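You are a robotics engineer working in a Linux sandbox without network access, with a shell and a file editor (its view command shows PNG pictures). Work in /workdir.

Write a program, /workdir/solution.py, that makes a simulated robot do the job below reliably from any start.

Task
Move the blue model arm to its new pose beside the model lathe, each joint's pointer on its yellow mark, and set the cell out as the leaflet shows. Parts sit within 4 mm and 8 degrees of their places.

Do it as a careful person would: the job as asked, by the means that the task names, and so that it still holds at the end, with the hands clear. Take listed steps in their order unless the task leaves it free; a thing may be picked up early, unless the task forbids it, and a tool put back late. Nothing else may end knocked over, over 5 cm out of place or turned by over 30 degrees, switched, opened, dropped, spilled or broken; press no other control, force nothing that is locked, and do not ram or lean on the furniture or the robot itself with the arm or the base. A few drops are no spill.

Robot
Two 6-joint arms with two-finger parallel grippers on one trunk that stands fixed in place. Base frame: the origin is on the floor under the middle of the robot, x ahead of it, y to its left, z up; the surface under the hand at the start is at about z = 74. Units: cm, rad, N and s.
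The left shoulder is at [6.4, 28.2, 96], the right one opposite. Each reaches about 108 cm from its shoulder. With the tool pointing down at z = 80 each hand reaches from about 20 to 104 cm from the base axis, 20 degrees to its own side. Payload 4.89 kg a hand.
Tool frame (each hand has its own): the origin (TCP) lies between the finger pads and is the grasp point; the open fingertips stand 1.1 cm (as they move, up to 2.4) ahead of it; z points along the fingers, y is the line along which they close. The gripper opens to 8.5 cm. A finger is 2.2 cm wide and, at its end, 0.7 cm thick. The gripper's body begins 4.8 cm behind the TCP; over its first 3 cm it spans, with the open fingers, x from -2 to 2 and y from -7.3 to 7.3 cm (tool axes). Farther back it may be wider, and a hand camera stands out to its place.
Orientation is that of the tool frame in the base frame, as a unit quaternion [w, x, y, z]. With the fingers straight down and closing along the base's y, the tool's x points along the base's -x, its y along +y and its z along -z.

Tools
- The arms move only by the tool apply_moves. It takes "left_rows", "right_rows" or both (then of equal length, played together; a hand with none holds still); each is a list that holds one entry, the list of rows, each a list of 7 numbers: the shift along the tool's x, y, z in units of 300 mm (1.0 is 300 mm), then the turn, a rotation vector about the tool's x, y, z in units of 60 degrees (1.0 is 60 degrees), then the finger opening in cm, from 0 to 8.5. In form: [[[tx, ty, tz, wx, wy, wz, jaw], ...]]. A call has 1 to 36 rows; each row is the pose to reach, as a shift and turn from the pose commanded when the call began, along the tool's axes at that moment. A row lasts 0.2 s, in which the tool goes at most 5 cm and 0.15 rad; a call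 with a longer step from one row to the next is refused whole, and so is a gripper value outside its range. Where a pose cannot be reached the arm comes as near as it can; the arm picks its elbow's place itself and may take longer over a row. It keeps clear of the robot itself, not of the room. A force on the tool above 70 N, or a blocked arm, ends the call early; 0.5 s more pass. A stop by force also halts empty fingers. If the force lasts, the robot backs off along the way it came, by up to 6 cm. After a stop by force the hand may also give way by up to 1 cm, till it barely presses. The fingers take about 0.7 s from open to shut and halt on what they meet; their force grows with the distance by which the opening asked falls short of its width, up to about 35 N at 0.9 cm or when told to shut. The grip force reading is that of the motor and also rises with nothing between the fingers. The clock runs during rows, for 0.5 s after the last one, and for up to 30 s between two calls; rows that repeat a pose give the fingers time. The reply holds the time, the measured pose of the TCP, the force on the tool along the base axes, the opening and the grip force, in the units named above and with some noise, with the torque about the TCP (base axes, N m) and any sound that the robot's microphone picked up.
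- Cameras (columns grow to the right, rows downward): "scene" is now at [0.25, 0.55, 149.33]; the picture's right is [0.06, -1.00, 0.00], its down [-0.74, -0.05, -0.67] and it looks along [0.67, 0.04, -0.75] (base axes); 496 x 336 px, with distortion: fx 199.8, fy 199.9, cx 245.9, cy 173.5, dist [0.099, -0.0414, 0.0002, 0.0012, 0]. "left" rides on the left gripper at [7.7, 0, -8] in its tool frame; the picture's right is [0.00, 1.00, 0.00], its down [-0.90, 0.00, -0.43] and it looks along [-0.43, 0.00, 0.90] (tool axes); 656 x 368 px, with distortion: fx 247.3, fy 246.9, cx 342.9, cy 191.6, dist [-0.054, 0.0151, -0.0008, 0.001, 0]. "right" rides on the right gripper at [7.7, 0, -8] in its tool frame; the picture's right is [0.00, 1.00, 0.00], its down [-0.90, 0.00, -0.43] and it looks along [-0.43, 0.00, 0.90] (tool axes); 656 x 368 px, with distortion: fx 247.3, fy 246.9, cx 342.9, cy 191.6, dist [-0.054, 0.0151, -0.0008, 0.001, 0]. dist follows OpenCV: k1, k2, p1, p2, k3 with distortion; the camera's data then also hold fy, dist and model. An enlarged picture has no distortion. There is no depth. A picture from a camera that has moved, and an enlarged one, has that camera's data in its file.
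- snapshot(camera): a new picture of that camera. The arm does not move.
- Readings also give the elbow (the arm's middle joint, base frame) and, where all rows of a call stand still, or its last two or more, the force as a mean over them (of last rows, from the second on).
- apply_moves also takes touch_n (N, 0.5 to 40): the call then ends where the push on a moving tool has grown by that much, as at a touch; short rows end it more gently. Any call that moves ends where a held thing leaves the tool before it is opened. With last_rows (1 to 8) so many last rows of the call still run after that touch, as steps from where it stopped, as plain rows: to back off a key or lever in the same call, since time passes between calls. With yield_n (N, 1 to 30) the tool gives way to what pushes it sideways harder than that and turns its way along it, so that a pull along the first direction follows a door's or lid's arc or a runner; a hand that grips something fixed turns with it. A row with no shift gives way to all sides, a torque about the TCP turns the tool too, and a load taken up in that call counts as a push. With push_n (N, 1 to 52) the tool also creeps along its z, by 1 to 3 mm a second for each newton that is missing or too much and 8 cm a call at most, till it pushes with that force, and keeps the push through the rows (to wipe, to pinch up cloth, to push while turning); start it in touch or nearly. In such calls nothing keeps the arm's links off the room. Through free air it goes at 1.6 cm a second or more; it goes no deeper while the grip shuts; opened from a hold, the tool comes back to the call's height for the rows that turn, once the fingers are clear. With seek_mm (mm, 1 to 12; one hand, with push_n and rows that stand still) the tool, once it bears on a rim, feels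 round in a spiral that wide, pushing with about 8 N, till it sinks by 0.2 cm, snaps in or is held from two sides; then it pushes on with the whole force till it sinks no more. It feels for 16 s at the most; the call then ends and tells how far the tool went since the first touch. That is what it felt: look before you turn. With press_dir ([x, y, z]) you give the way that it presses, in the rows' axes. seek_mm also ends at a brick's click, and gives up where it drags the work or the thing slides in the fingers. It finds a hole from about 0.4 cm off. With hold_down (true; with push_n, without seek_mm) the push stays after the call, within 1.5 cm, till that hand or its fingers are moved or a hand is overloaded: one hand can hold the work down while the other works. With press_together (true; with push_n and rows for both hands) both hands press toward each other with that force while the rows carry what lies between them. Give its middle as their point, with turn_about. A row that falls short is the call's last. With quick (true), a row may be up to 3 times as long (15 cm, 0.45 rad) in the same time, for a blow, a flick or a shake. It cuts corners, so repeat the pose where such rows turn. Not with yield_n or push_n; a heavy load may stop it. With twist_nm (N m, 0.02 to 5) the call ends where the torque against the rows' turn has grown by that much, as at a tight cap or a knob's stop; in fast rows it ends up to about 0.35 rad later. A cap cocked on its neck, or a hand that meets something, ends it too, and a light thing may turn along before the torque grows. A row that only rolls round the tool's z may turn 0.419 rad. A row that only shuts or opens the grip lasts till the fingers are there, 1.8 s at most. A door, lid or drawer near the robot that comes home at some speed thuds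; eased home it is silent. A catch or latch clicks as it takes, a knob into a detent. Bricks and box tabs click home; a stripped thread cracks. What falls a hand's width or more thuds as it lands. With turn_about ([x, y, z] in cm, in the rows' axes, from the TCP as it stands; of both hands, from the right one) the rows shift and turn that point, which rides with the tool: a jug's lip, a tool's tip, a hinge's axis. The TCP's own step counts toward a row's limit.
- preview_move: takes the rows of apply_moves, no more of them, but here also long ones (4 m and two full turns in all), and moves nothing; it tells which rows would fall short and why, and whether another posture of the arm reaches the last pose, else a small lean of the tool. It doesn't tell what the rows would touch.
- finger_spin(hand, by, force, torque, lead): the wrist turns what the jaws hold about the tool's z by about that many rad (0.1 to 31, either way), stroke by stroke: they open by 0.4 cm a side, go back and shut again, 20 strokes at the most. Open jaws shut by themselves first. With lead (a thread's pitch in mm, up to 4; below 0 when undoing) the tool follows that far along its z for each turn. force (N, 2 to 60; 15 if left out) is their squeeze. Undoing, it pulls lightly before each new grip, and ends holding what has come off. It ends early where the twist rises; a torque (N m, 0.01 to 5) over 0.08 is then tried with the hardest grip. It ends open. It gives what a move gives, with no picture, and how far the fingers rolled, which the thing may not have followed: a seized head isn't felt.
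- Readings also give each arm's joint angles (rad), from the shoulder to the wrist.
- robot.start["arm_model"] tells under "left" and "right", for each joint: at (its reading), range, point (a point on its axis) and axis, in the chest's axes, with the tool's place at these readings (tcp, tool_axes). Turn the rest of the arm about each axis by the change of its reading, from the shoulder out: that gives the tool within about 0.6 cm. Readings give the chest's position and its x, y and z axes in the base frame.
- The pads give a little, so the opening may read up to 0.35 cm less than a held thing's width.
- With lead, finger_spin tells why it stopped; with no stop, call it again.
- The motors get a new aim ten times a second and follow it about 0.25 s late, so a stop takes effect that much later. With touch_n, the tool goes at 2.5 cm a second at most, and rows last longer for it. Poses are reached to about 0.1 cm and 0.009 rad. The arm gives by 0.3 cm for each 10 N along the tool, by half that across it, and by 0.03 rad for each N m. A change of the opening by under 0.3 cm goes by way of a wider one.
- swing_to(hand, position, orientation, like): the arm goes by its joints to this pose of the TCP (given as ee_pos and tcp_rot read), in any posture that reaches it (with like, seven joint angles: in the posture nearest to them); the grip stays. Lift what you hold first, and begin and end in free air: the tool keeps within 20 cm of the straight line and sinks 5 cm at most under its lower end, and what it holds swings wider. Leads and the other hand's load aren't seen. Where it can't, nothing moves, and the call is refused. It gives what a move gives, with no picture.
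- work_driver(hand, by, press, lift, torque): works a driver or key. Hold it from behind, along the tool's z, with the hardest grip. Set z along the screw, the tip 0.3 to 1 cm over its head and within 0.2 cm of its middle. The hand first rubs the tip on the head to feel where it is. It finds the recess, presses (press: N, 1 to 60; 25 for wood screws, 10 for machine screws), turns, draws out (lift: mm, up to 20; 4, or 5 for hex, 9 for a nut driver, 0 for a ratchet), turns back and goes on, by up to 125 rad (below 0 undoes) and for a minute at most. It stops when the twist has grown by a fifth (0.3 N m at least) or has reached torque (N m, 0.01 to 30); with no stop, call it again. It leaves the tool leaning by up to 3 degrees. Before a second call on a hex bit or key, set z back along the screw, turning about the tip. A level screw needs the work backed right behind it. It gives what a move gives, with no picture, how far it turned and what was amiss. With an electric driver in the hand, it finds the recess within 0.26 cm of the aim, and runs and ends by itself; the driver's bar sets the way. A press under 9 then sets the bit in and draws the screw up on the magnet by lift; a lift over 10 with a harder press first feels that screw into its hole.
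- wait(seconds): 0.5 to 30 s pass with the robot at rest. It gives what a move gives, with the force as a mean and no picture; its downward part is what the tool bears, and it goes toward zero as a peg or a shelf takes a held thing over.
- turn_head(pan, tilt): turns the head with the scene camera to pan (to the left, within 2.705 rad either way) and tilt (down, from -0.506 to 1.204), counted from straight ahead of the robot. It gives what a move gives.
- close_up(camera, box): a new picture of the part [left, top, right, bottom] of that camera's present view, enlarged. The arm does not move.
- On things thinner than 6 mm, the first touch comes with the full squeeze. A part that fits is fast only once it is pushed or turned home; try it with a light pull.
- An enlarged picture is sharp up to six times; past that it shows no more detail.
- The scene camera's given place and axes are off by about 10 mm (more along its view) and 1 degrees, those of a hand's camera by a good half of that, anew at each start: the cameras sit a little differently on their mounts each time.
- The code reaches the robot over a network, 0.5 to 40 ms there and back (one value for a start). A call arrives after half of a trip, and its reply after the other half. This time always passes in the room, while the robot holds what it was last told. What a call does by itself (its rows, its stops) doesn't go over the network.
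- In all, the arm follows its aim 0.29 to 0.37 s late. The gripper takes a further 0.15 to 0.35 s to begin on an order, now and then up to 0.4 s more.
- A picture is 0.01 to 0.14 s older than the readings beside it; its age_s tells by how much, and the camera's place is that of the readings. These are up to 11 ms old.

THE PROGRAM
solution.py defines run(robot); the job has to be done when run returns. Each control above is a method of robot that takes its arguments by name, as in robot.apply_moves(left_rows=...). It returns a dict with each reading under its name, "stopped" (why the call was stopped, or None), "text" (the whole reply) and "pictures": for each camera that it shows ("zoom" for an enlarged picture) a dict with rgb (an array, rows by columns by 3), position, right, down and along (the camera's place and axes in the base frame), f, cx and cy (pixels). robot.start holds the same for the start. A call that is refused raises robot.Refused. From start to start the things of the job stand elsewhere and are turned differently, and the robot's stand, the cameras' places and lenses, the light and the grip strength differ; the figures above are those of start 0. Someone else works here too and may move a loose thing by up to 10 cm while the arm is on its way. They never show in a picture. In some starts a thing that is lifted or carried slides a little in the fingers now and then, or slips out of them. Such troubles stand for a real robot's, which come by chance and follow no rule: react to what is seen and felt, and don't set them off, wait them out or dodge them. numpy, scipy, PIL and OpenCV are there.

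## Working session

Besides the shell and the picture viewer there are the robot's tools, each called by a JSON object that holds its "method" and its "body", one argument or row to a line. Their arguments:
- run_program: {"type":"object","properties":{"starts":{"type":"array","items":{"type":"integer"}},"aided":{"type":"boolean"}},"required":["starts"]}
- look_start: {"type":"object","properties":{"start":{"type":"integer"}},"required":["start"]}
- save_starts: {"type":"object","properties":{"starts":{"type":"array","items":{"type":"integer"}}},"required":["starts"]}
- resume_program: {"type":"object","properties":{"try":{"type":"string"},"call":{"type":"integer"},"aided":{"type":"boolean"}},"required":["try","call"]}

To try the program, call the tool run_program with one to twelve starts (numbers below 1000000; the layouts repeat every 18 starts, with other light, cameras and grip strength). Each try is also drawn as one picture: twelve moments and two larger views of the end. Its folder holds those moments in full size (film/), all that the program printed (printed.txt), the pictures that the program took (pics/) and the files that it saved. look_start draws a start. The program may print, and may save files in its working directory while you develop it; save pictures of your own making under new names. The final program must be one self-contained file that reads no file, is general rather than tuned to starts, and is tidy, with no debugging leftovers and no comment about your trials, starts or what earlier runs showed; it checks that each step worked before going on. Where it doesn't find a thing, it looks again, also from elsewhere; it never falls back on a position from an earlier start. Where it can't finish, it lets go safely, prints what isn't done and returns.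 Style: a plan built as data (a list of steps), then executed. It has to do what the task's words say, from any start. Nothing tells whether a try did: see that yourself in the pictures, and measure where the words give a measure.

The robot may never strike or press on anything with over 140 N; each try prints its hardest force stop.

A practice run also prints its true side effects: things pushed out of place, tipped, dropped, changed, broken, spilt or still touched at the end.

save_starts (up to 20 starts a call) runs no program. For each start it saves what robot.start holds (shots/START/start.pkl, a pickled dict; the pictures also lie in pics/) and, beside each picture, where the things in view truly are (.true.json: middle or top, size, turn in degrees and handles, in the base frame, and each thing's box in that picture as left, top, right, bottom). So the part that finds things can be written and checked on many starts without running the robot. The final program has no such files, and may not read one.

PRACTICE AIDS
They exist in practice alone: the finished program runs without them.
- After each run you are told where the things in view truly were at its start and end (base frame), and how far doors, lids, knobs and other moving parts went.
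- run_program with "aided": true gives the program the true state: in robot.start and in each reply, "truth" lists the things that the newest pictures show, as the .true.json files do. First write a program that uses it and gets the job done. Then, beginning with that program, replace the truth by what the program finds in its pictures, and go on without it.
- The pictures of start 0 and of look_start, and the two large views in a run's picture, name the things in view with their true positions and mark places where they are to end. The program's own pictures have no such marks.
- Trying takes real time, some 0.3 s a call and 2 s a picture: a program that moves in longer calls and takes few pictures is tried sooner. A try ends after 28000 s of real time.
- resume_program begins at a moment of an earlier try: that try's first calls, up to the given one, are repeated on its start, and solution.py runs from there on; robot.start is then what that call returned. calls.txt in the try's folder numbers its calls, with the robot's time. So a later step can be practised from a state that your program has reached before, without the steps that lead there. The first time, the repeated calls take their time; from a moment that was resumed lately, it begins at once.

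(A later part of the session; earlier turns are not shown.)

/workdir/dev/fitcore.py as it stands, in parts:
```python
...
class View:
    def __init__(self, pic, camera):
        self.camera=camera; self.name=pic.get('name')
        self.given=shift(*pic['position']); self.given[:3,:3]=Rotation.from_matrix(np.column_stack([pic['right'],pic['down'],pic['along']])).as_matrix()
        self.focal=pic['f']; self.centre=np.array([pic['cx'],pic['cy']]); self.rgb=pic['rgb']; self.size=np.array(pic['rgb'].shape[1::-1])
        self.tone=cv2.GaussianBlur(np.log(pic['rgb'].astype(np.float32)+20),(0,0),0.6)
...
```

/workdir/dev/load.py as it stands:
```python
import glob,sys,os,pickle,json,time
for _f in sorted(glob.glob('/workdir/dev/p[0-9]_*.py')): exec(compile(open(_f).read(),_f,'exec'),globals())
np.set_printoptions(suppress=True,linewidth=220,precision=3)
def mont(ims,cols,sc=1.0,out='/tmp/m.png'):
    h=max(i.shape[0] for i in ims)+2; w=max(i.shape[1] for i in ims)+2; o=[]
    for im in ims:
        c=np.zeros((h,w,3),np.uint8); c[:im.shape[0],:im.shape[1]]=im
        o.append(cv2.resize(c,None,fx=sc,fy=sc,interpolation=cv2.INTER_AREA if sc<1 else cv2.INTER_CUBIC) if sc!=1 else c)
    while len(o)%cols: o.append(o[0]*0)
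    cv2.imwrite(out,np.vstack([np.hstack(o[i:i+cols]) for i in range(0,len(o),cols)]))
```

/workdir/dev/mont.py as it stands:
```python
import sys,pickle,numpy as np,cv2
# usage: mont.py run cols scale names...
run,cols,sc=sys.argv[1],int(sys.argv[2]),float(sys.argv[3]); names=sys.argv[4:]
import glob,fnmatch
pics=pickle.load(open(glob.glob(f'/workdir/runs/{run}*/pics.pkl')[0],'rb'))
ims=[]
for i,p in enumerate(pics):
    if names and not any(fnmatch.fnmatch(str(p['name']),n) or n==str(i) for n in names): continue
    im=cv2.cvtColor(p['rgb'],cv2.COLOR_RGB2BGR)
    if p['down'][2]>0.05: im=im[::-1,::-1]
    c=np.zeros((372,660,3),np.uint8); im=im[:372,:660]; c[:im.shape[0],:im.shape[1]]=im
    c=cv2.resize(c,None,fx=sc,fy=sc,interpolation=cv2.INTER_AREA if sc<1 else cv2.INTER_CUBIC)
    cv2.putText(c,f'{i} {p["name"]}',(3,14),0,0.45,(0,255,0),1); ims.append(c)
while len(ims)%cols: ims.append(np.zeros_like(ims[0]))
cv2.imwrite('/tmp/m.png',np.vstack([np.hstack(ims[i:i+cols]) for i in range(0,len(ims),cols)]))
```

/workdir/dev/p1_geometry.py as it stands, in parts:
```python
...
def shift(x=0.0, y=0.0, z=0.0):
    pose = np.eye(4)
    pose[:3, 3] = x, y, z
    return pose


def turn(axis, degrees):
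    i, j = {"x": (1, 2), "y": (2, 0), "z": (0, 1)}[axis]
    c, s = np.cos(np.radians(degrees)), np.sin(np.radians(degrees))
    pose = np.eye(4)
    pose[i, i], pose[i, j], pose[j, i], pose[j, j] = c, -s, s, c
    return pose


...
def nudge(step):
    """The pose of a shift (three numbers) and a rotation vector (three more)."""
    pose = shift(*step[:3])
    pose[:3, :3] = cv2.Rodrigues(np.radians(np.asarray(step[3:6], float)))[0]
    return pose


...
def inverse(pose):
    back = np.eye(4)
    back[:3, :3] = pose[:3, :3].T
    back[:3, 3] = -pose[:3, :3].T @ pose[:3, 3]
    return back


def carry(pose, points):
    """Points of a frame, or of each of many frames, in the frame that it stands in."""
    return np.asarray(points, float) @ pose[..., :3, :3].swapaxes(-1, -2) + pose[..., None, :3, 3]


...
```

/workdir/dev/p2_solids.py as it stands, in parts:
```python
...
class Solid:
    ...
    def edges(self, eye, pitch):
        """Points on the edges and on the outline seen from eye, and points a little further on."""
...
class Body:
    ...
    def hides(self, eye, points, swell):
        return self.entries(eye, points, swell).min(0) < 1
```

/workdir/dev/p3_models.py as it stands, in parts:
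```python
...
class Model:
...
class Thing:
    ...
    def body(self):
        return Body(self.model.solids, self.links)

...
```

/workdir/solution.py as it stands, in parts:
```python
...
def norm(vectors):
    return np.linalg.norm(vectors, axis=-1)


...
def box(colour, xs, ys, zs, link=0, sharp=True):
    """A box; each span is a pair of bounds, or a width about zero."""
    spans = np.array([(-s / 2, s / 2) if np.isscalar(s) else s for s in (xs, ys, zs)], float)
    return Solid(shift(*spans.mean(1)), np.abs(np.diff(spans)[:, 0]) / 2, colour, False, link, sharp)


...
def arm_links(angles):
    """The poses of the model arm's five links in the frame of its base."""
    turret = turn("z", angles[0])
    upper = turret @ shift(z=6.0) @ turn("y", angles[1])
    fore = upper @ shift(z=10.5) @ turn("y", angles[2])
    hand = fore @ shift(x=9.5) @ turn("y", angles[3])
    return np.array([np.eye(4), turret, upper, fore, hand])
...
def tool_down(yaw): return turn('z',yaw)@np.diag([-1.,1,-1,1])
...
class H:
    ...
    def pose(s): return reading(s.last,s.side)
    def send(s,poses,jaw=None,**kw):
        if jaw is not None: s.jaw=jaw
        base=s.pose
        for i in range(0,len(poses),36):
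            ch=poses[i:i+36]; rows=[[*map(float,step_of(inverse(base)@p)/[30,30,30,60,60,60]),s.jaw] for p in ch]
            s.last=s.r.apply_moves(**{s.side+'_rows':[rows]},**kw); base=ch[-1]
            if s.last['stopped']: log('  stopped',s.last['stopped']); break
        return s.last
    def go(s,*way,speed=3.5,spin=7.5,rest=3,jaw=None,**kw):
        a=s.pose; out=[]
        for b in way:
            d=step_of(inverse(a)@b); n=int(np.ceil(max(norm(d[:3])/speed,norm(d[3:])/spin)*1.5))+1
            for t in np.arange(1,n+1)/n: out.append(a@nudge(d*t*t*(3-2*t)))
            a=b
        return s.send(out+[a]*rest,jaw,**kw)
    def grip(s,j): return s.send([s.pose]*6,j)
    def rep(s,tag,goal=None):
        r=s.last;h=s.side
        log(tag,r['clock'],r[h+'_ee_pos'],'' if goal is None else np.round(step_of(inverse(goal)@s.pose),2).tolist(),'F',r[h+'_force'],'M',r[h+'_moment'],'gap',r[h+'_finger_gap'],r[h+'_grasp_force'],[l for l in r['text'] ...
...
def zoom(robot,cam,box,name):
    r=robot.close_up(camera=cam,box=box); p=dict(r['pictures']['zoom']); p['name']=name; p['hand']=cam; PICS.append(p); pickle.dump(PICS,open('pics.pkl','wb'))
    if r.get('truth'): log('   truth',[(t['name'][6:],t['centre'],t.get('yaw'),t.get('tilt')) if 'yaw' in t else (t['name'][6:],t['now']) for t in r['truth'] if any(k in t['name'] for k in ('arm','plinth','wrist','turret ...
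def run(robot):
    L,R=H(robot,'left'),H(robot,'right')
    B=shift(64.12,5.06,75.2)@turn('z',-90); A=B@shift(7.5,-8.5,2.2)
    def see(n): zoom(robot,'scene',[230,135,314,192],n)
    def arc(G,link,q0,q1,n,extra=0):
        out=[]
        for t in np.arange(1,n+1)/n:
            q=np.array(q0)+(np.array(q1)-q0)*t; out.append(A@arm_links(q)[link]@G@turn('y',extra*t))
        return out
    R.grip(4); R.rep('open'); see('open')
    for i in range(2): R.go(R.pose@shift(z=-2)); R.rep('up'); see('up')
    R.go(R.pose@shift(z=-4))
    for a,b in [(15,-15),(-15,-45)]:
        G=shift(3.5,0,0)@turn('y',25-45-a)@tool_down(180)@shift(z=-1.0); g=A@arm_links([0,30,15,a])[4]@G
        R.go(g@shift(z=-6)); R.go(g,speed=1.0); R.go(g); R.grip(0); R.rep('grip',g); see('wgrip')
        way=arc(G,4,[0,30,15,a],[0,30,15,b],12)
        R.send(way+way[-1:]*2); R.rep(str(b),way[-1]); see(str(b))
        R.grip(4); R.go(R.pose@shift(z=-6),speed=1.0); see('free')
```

View /tmp/m.png

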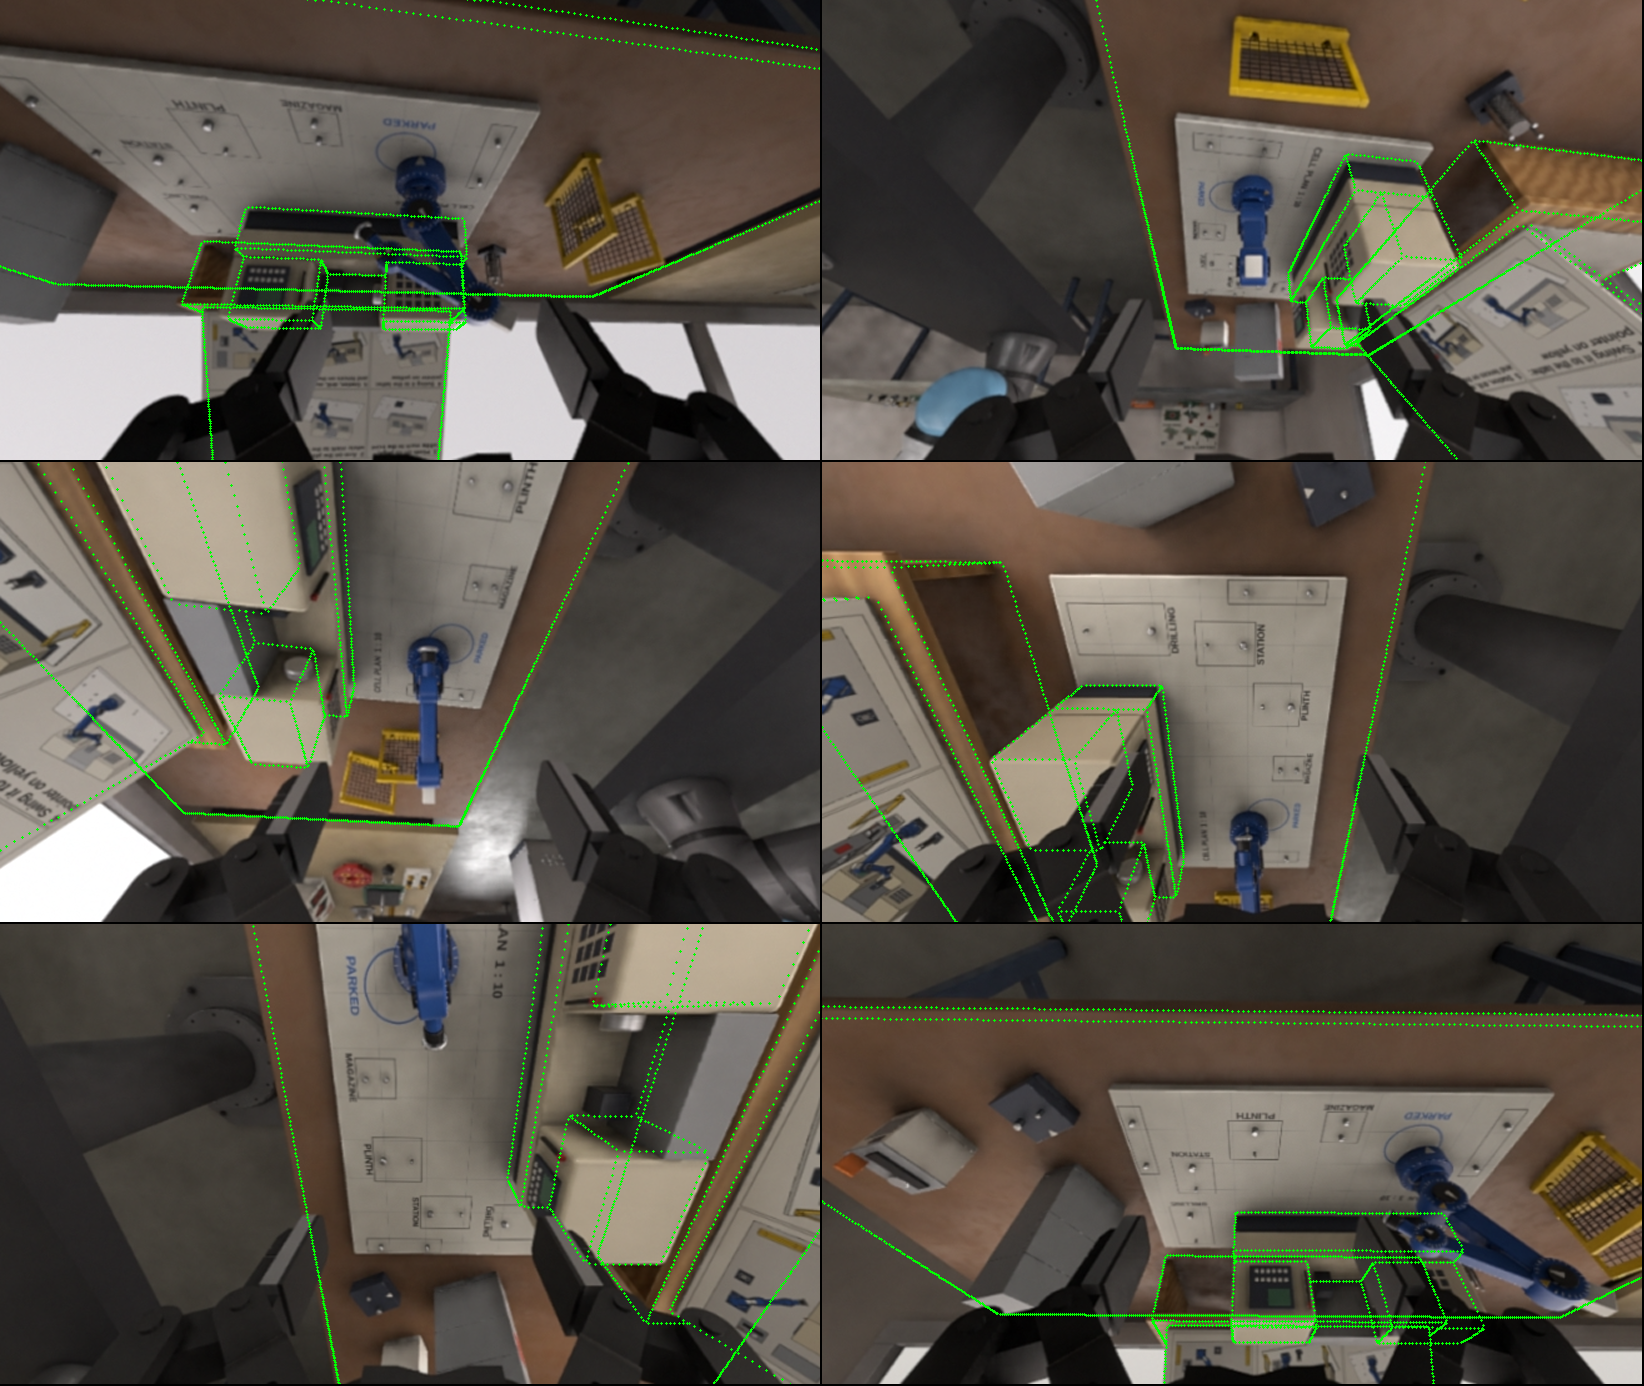

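```bash
cd /workdir; cat > /tmp/lathe2.py <<'E'
exec(open('/workdir/dev/load.py').read())
pics=pickle.load(open('/workdir/runs/004_start0/pics.pkl','rb'))
M={'left':nudge([-.4,-.18,-1.35,0,.5,.27]),'right':nudge([-.11,.23,-1.17,.09,.35,-.42])}
B=shift(64.12,5.06,75.2)@turn('z',-90.02)
LATHE = Model("lathe", [
    box("light", (-20, 10), (5.2, 14.8), (0, 6)),
    box("light", (-20, -9), (5.6, 14.8), (6, 14.3)),
    box("light", (0.5, 10), (6.5, 14.8), (6, 14.3)),
])
ims=[]
for i in map(int,sys.argv[1:]):
    p=pics[i]; C=shift(*p['position']); C[:3,:3]=np.column_stack([p['right'],p['down'],p['along']]); C=C@M[p['hand']]
    im=p['rgb'][...,::-1].copy()
    if 'dist' in p:
        K=np.array([[p['f'],0,p['cx']],[0,p['fy'],p['cy']],[0,0,1]]); im=cv2.undistort(im,K,p['dist'])
    S=1.25; im=cv2.resize(im,None,fx=S,fy=S,interpolation=cv2.INTER_CUBIC)
    for m in (LATHE,):
        t=Thing(m,B)
        for s in m.solids:
            P=carry(B,s.edges(C[:3,3],1)[:,0]); P=P[~t.body.hides(C[:3,3],P,-0.03)]; v=carry(inverse(C),P); v=v[v[:,2]>1]
            for u in (p['f']*v[:,:2]/v[:,2:]+[p['cx']+.5,p['cy']+.5])*S-.5: cv2.circle(im,(int(u[0]),int(u[1])),1,(0,255,0),-1)
    ims.append(im)
mont(ims,2)
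E
python3 /tmp/lathe2.py 1 11 19 52 55 49
```

```text
(no output)
```

View /tmp/m.png

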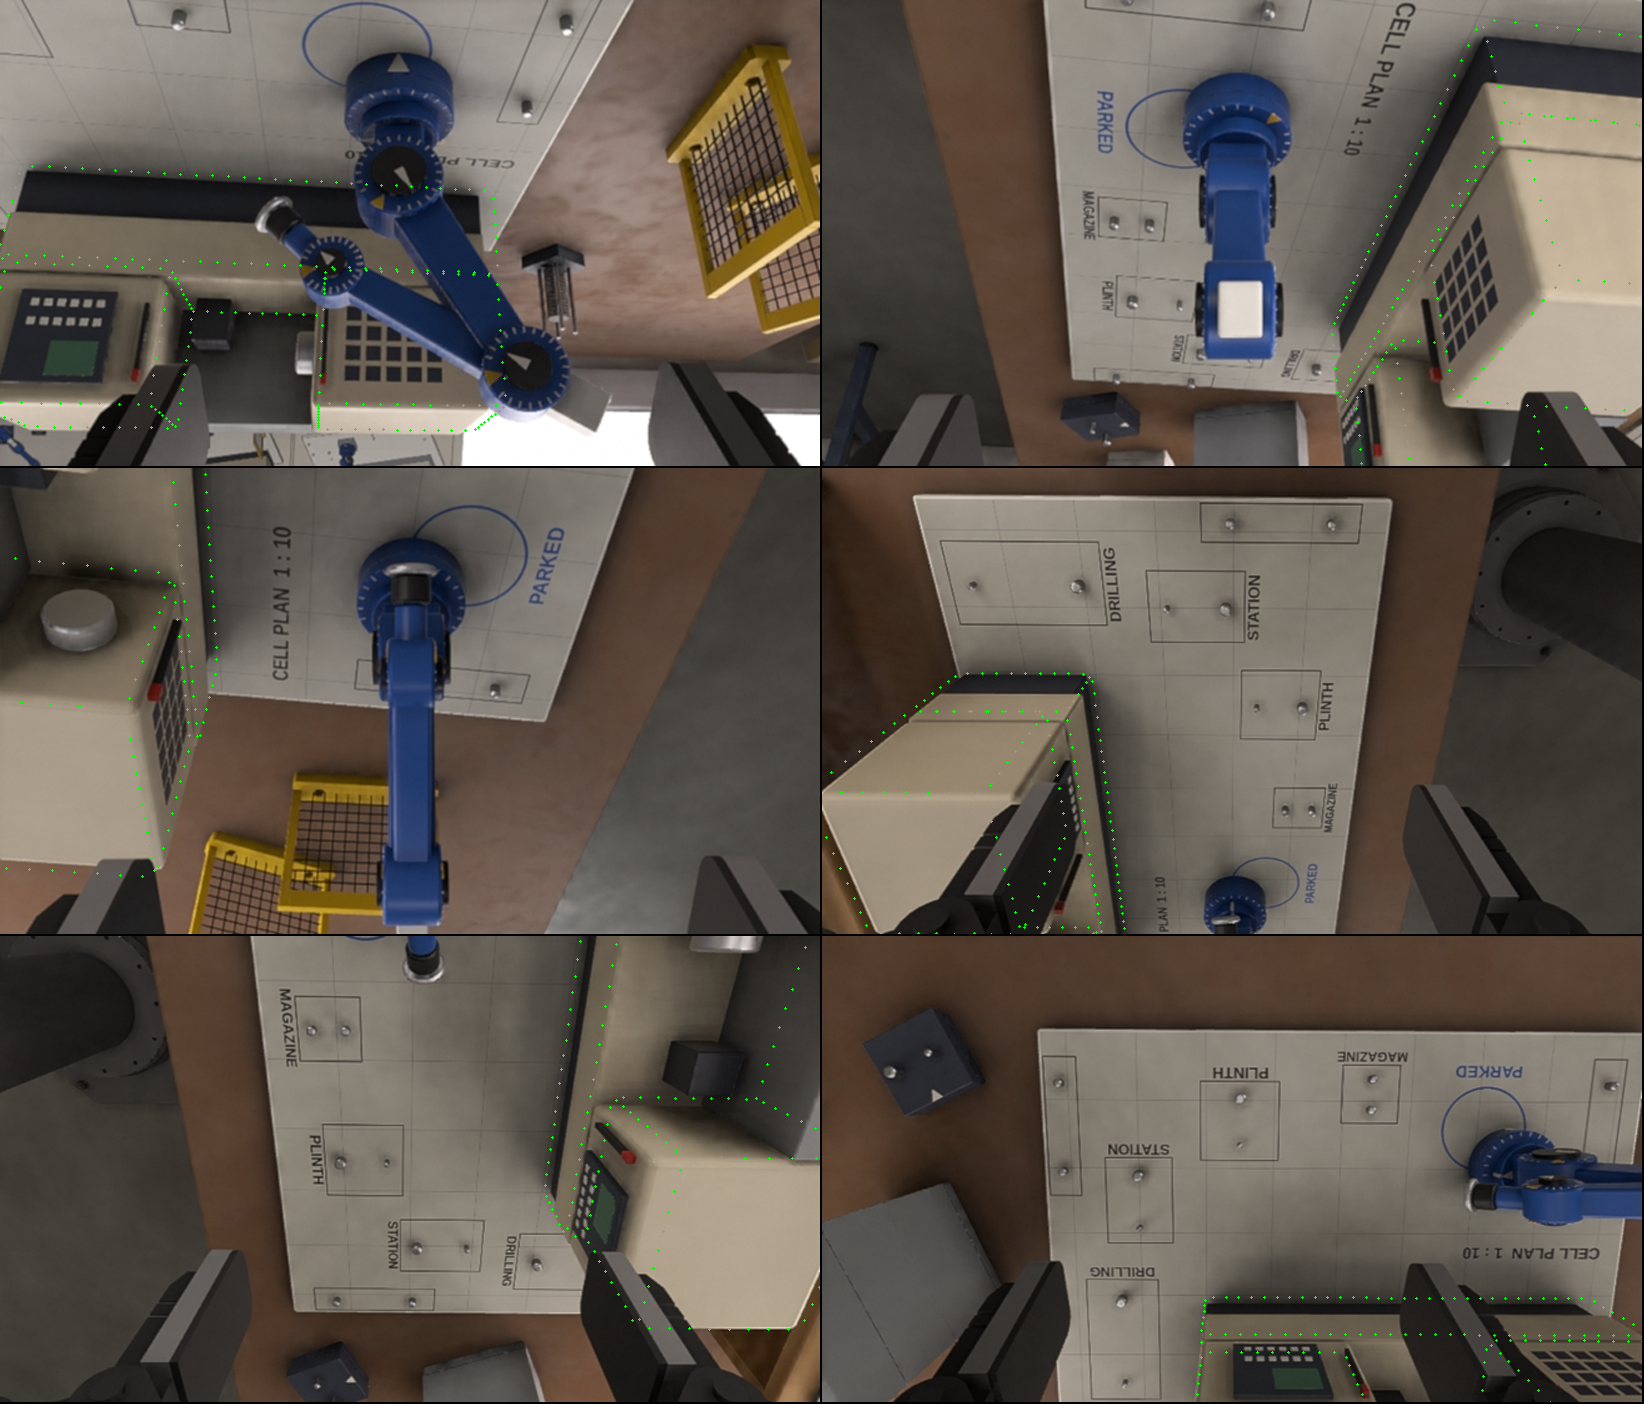

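```bash
cd /workdir; python3 -c "
import pickle
for r in ['002','003','007']:
  import glob
  for f in glob.glob(f'runs/{r}*/pics.pkl'):
    p=pickle.load(open(f,'rb')); print(r,[(i,x['name'],x['hand']) for i,x in enumerate(p)])"; ls runs/002_start0 runs/002_start0/pics runs/007_start0 runs/007_start0/film; cut -c1-330 runs/007_start0/log.txt | tail -32
```

```text
003 [(0, 'leaf', 'right'), (1, 'panel00', 'right'), (2, 'panel01', 'right'), (3, 'panel02', 'right'), (4, 'panel10', 'right'), (5, 'panel11', 'right'), (6, 'panel12', 'right')]
007 [(0, 'held', 'scene'), (1, '[0, 0, 45, 15]', 'scene'), (2, '[0, 30, 30, 15]', 'scene'), (3, '[0, 30, 15, 15]', 'scene'), (4, 'free', 'scene'), (5, 'wgrip', 'scene'), (6, '-15', 'scene'), (7, '-45', 'scene'), (8, 'free', 'scene'), (9, '60', 'scene'), (10, '120', 'scene'), (11, 'end', 'scene')]
runs/002_start0:
calls.txt
film
film.png
pics
printed.txt
solution.py

runs/002_start0/pics:
000_left.json
000_left.png
000_right.json
000_right.png
000_scene.json
000_scene.png
001_zoom.json
001_zoom.png
002_zoom.json
002_zoom.png
003_zoom.json
003_zoom.png
004_zoom.json
004_zoom.png
005_zoom.json
005_zoom.png
006_zoom.json
006_zoom.png
007_zoom.json
007_zoom.png
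008_zoom.json
008_zoom.png
009_zoom.json
009_zoom.png

runs/007_start0:
calls.txt
film
film.png
log.txt
pics
pics.pkl
printed.txt
solution.py

runs/007_start0/film:
00_80s.png
01_85s.png
02_99s.png
03_105s.png
04_111s.png
05_119s.png
06_134s.png
07_143s.png
08_151s.png
09_162s.png
10_186s.png
11_186s.png
hold 91.1 [54.77, -2.41, 79.45] [0.01, 0.03, 0.07, 0.26, -0.05, -0.25] F [-0.2, 0.5, 0.7] M [0.0, 0.0, -0.06] gap 7.99 0.0 ["left joints allow a turn about the tool's z of: [3.491, -2.443]"]
held 93.6 [54.77, -2.43, 79.46] [-0.0, 0.01, 0.06, 0.21, -0.05, -0.35] F [0.3, 0.3, 1.0] M [0.02, 0.11, 0.0] gap 5.61 34.6 ["left joints allow a turn about the tool's z of: [3.491, -2.443]"]
   truth [('plinth', [55.5, -2.5, 76.8], -90.0, 0), ('odel arm', [55.5, -2.4, 78.5], -90.0, 0), ('turret', 0.4), ('wrist', 15.1), ('upper arm', -29.2), ('forearm', 60.0)]
grip 107.2 [55.53, -3.18, 90.04] [0.05, 0.09, 0.03, 0.0, -0.02, -0.0] F [-1.5, 0.3, 0.0] M [0.01, -0.02, 0.03] gap 1.58 34.6 ["right joints allow a turn about the tool's z of: [4.189, -1.745]"]
[0, 0, 45, 15] 111.1 [55.72, -7.69, 89.92] [0.12, -0.1, 0.05, -0.57, -0.1, 0.03] F [-4.6, 1.2, -0.3] M [-0.04, 0.32, 0.25] gap 1.58 34.9 ["right joints allow a turn about the tool's z of: [4.363, -1.571]", 'heard: click, click, click']
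   truth [('plinth', [55.5, -2.5, 76.9], -90.0, 0), ('odel arm', [55.5, -2.5, 78.5], -90.0, 1), ('forearm', 45.0), ('turret', 0.7), ('upper arm', 0.9), ('wrist', 15.1)]
[0, 30, 30, 15] 115.0 [55.65, -11.62, 87.33] [0.0, -0.03, 0.09, 0.05, 0.21, -0.36] F [-3.6, 1.1, -1.5] M [-0.09, 0.28, 0.34] gap 1.58 34.3 ["right joints allow a turn about the tool's z of: [4.538, -1.396]", 'heard: click, click, click']
   truth [('plinth', [55.5, -2.5, 76.9], -90.0, 0), ('odel arm', [55.5, -2.5, 78.5], -90.0, 0), ('forearm', 30.3), ('turret', 0.9), ('wrist', 15.1), ('upper arm', 30.1)]
[0, 30, 15, 15] 118.9 [55.69, -12.91, 88.46] [0.11, -0.07, 0.11, -0.16, -0.0, 0.03] F [-1.9, 3.2, -2.7] M [-0.21, 0.05, 0.23] gap 1.58 34.5 ["right joints allow a turn about the tool's z of: [4.363, -1.571]", 'heard: click']
   truth [('plinth', [55.5, -2.5, 76.8], -90.0, 0), ('odel arm', [55.5, -2.5, 78.5], -90.0, 1), ('forearm', 15.0), ('turret', 0.7), ('wrist', 15.1), ('upper arm', 30.5)]
   truth [('plinth', [55.5, -2.5, 76.8], -90.0, 0), ('odel arm', [55.5, -2.5, 78.5], -90.0, 0), ('turret', 6.5), ('forearm', 12.8), ('upper arm', 30.7), ('wrist', 15.1)]
grip 134.1 [55.63, -17.02, 83.4] [0.05, -0.01, -0.08, -0.19, -0.12, 0.18] F [0.3, -0.9, 0.6] M [0.03, -0.02, 0.03] gap 0.01 28.1 ["right joints allow a turn about the tool's z of: [4.712, -1.222]"]
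   truth [('plinth', [55.5, -2.5, 76.8], -90.0, 0), ('odel arm', [55.5, -2.4, 78.5], -90.0, 0), ('turret', 5.9), ('wrist', 15.1), ('forearm', 25.4), ('upper arm', 30.7)]
-15 137.2 [55.56, -17.69, 84.96] [-0.08, 0.06, 0.04, 0.23, -0.11, -0.12] F [-0.7, 0.6, -0.4] M [0.01, -0.01, -0.02] gap 0.01 27.9 ["right joints allow a turn about the tool's z of: [4.538, -1.396]"]
   truth [('plinth', [55.5, -2.5, 76.8], -90.0, 0), ('odel arm', [55.5, -2.4, 78.5], -90.0, 0), ('turret', 5.9), ('wrist', 15.1), ('forearm', 25.5), ('upper arm', 30.6)]
-45 140.4 [55.64, -17.83, 86.9] [0.12, -0.02, -0.12, 0.07, 0.14, 0.09] F [-0.3, 0.6, -0.6] M [0.01, 0.0, 0.0] gap 0.01 27.8 ["right joints allow a turn about the tool's z of: [4.189, -1.745]"]
   truth [('plinth', [55.5, -2.5, 76.8], -90.0, 0), ('odel arm', [55.5, -2.4, 78.5], -90.0, 0), ('turret', 5.8), ('wrist', 15.1), ('forearm', 25.7), ('upper arm', 30.6)]
   truth [('plinth', [55.5, -2.5, 76.8], -90.0, 0), ('odel arm', [55.5, -2.4, 78.5], -90.0, 0), ('turret', 5.8), ('upper arm', 30.6), ('forearm', 25.8), ('wrist', 15.1)]
grip 155.6 [55.63, -12.15, 89.18] [-0.05, -0.01, 0.08, 0.06, -0.03, -0.17] F [-0.6, 1.5, 0.3] M [-0.03, -0.18, 0.02] gap 1.6 34.9 ["right joints allow a turn about the tool's z of: [4.363, -1.571]"]
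60 161.6 [64.1, -7.44, 89.09] [0.11, 0.09, 0.13, -0.24, -0.17, 0.1] F [-2.0, -0.2, -0.2] M [-0.18, -0.14, 0.08] gap 1.6 34.8 ["right joints allow a turn about the tool's z of: [5.411, -0.698]", 'heard: click, click, click, click']
   truth [('plinth', [55.5, -2.5, 76.8], -90.0, 0), ('odel arm', [55.5, -2.4, 78.5], -90.0, 0), ('forearm', 25.2), ('turret', 59.9), ('upper arm', 31.5), ('wrist', 15.1)]
120 165.9 [64.68, 1.11, 89.41] [-0.19, 1.46, -0.12, 2.04, 0.67, 8.95] F [-0.7, -2.6, -5.1] M [0.08, -0.25, 0.24] gap 1.6 34.6 ['right hand out of reach, approached as far as the arm can: row 18 (row 18: joint 6 at its end (1 is at the shoulder); short by 0.3 cm and 0.052 rad)', "right joints allow a turn about the tool's z of: [
   truth [('plinth', [55.5, -2.5, 76.9], -90.0, 0), ('odel arm', [55.5, -2.4, 78.5], -90.0, 1), ('forearm', 25.3), ('turret', 110.9), ('upper arm', 29.6), ('wrist', 15.1)]
held 175.3 [54.8, -2.44, 79.47]  F [0.3, -0.3, 0.5] M [0.0, -0.11, 0.05] gap 5.61 34.6 []
   truth [('plinth', [55.5, -2.5, 76.8], -90.0, 0), ('odel arm', [55.5, -2.4, 78.5], -90.0, 0), ('forearm', 25.4), ('upper arm', 29.9), ('wrist', 15.1), ('turret', 111.2)]
```

```bash
cd /workdir; python3 dev/mont.py 003 2 1.3 3 4 6 5
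```

```text
(no output)
```

View /tmp/m.png

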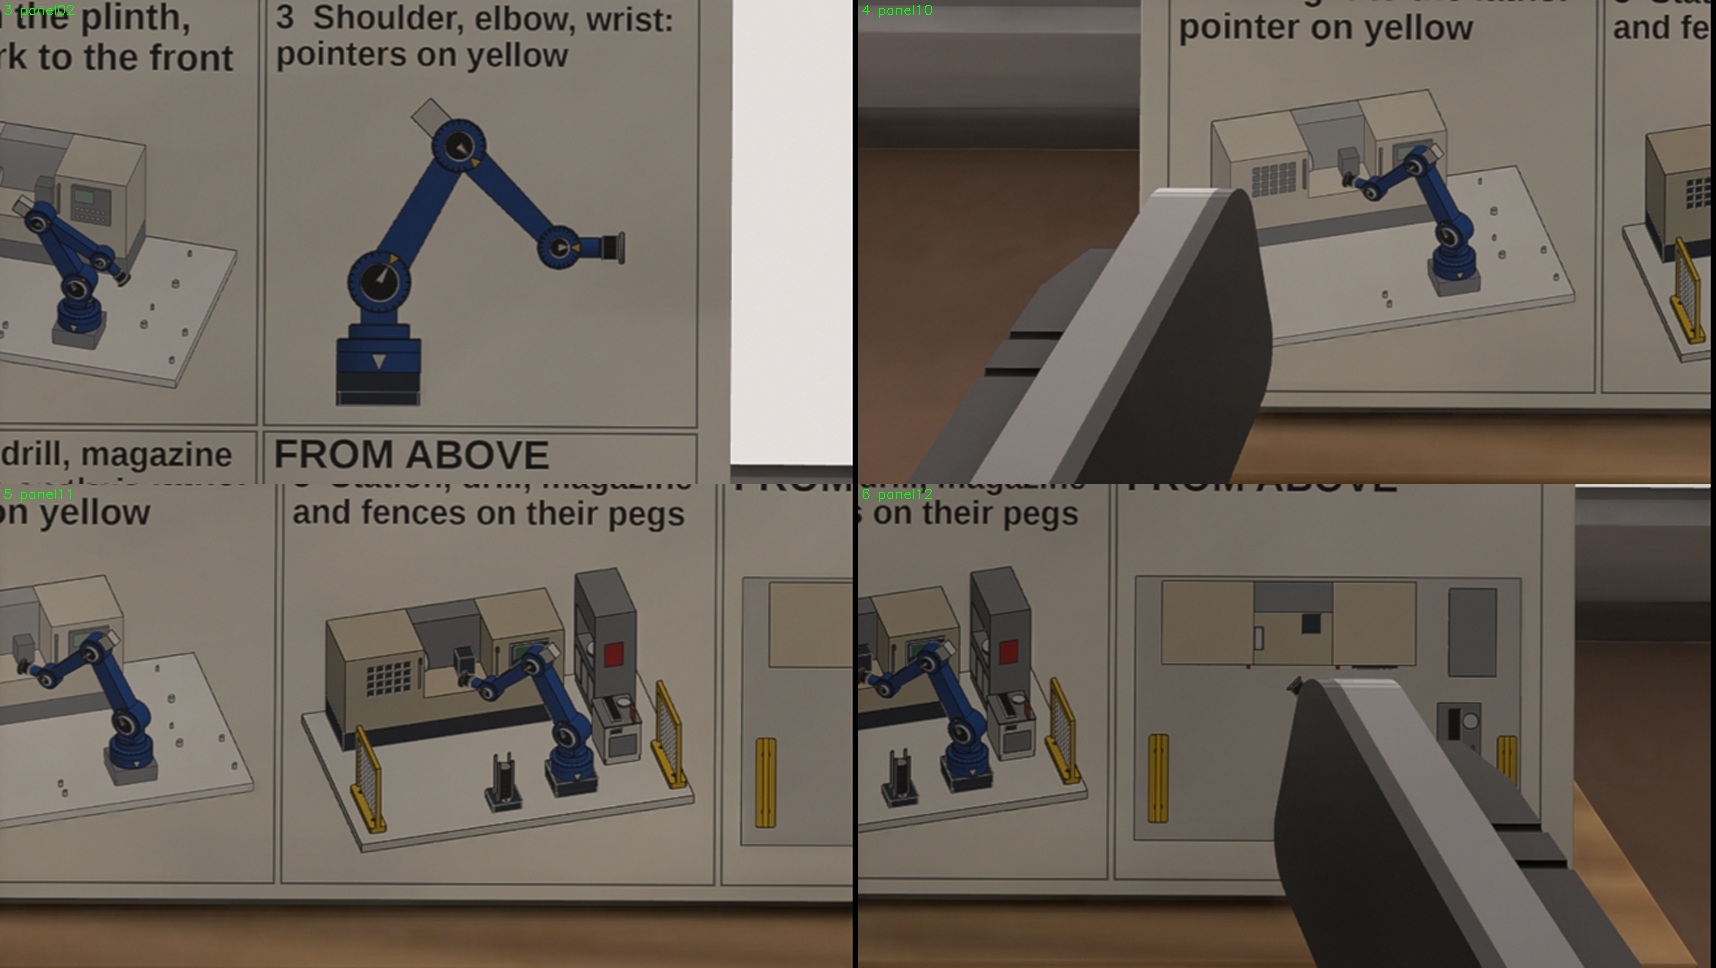

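```bash
cd /workdir
tail -3 runs/010_start0/calls.txt | cut -c1-200
python3 - <<'E'
s=open('/workdir/solution.py').read()
s=s[:s.index('def run(robot):')]+'''def run(robot):
    L,R=H(robot,'left'),H(robot,'right')
    B=shift(64.12,5.06,75.2)@turn('z',-90); A=B@shift(7.5,-8.5,2.2)
    def see(n): zoom(robot,'scene',[230,125,314,182],n)
    def arc(G,link,q0,q1,n):
        return [A@arm_links(np.array(q0)+(np.array(q1)-q0)*t)[link]@G for t in np.arange(1,n+1)/n]
    G=shift(5.5,0,0.9)@turn('y',-30)@tool_down(180); g=A@arm_links([0,30,15,-45])[3]@G
    R.go(R.pose@shift(z=-3),g@shift(z=-8),speed=2); R.go(g,speed=1.0,jaw=4); R.grip(0); R.rep('grip',g); see('grip')
    a=0
    for b in (60,72,78,84,90,100):
        way=arc(G,3,[a,30,15,0],[b,30,15,0],max(4,(b-a)//3))
        R.send(way+way[-1:]*2); R.rep(str(b),way[-1]); see(str(b)); a=b
        if norm(np.array(R.last['right_force']))>15: break
'''
open('/workdir/solution.py','w').write(s)
E
```

```text
74 162.3 s apply_moves
75 165.6 s apply_moves
76 165.6 s close_up
```

{"method": "resume_program", "body": {
  "try": "010_start0",
  "call": 75,
  "aided": true
}}

```text
start 0: the program ran to its end; ended at 186 s after 12 calls; force stops 0; side effects: model arm is still touched; model forearm is still touched; picture: runs/011_start0/film.png
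truly, at the start (base frame, cm): model plinth middle [51.5, -25.1, 75.6], turned 116.0 degrees; model station middle [55.7, -38.9, 77.9], turned -74.0 degrees; model drilling machine middle [65.9, -25.5, 82.2], turned 112.0 degrees; model magazine middle [81.8, 33.2, 77.5], turned 146.0 degrees; model fence middle [59.6, 35.9, 79.0], turned -88.0 degrees; model fence middle [66.1, 45.2, 79.0], turned -111.0 degrees; blue model arm middle [58.7, 17.3, 76.3], turned -83.0 degrees; model forearm middle [58.6, 18.5, 87.9], turned to 60.0 degrees (shut -75.0, open 60.0); model upper arm middle [58.3, 20.6, 86.9], turned to -30.0 degrees (shut -60.0, open 75.0); model wrist middle [59.3, 12.8, 84.0], turned to 15.0 degrees (shut -90.0, open 90.0); model turret middle [58.7, 17.3, 80.3], turned to 0.0 degrees (shut -165.0, open 165.0)
truly, at the end (base frame, cm): model plinth middle [55.5, -2.5, 76.9], turned -90.0 degrees; model station middle [55.7, -38.9, 77.9], turned -74.0 degrees; model drilling machine middle [65.9, -25.5, 82.2], turned 112.0 degrees; model fence middle [59.6, 35.9, 79.0], turned -88.0 degrees; blue model arm middle [55.5, -2.4, 78.6], turned -90.0 degrees; model forearm middle [64.3, -4.3, 88.8], turned to 13.8 degrees (shut -75.0, open 60.0); model turret middle [55.5, -2.3, 82.5], turned to 76.1 degrees (shut -165.0, open 165.0); model wrist middle [69.6, -5.7, 85.2], turned to -43.9 degrees (shut -90.0, open 90.0); model upper arm middle [59.0, -3.0, 89.0], turned to 33.0 degrees (shut -60.0, open 75.0); model leaflet middle [95.9, 5.0, 98.3], turned -90.0 degrees
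truly, parts that move: model forearm turns from -75 (shut) to 60 (open) degrees: 60 at the start, 13.5 to 60 on the way, 13.8 at the end; model upper arm turns from -60 (shut) to 75 (open) degrees: -30 at the start, -30 to 33 on the way, 33 at the end; model wrist turns from -90 (shut) to 90 (open) degrees: 15 at the start, -43.9 to 15.1 on the way, -43.9 at the end; model turret turns from -165 (shut) to 165 (open) degrees: 0 at the start, 0 to 76.9 on the way, 76.1 at the end
```

```bash
cd /workdir; cut -c1-260 runs/011_start0/log.txt; python3 dev/mont.py 011 3 0.8
```

```text
grip 175.0 [55.64, -12.2, 89.42] [-0.06, -0.02, -0.17, -0.1, -0.19, -0.15] F [-0.5, -0.2, 0.4] M [0.02, -0.04, 0.02] gap 1.65 34.7 ["right joints allow a turn about the tool's z of: [4.363, -1.571]"]
   truth [('plinth', [55.5, -2.5, 76.8], -90.0, 0), ('odel arm', [55.5, -2.4, 78.5], -90.0, 0), ('forearm', 14.8), ('turret', 1.1), ('wrist', -42.1), ('upper arm', 30.8)]
60 180.1 [64.11, -7.36, 89.24] [0.04, 0.02, -0.01, -0.28, -0.16, -0.15] F [0.2, -1.4, -0.1] M [-0.02, 0.01, 0.13] gap 1.65 35.1 ["right joints allow a turn about the tool's z of: [5.411, -0.698]", 'heard: click, click, click, click']
   truth [('plinth', [55.5, -2.5, 76.9], -90.0, 0), ('odel arm', [55.5, -2.4, 78.5], -90.0, 0), ('forearm', 13.9), ('turret', 60.3), ('wrist', -42.1), ('upper arm', 32.5)]
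72 182.1 [64.85, -5.46, 89.28] [-0.07, 0.02, -0.02, -0.07, -0.12, 0.0] F [1.6, -1.7, 1.7] M [0.09, 0.17, 0.13] gap 1.65 35.2 ["right joints allow a turn about the tool's z of: [5.585, -0.524]"]
   truth [('plinth', [55.5, -2.5, 76.9], -90.0, 0), ('odel arm', [55.5, -2.4, 78.5], -90.0, 0), ('forearm', 14.4), ('turret', 72.3), ('wrist', -42.2), ('upper arm', 32.1)]
78 183.9 [65.18, -4.71, 89.16] [0.07, 0.23, 0.07, 0.05, 0.1, 0.85] F [-1.3, -9.5, 5.9] M [-0.06, 0.24, -0.33] gap 1.65 34.8 ["right joints allow a turn about the tool's z of: [5.585, -0.349]", 'heard: click']
   truth [('plinth', [55.5, -2.5, 76.9], -90.0, 0), ('odel arm', [55.5, -2.4, 78.5], -90.0, 0), ('forearm', 13.5), ('turret', 76.9), ('wrist', -43.2), ('upper arm', 33.0)]
84 185.8 [65.17, -4.45, 89.17] [-0.05, 1.0, 0.09, -1.43, -0.23, 1.36] F [-9.7, -36.3, 4.4] M [-0.74, 0.26, -0.81] gap 1.85 34.6 ["right joints allow a turn about the tool's z of: [5.76, -0.349]"]
   truth [('plinth', [55.5, -2.5, 76.9], -90.0, 0), ('odel arm', [55.5, -2.4, 78.6], -90.0, 2), ('forearm', 13.8), ('turret', 76.1), ('wrist', -43.9), ('upper arm', 33.0)]
```

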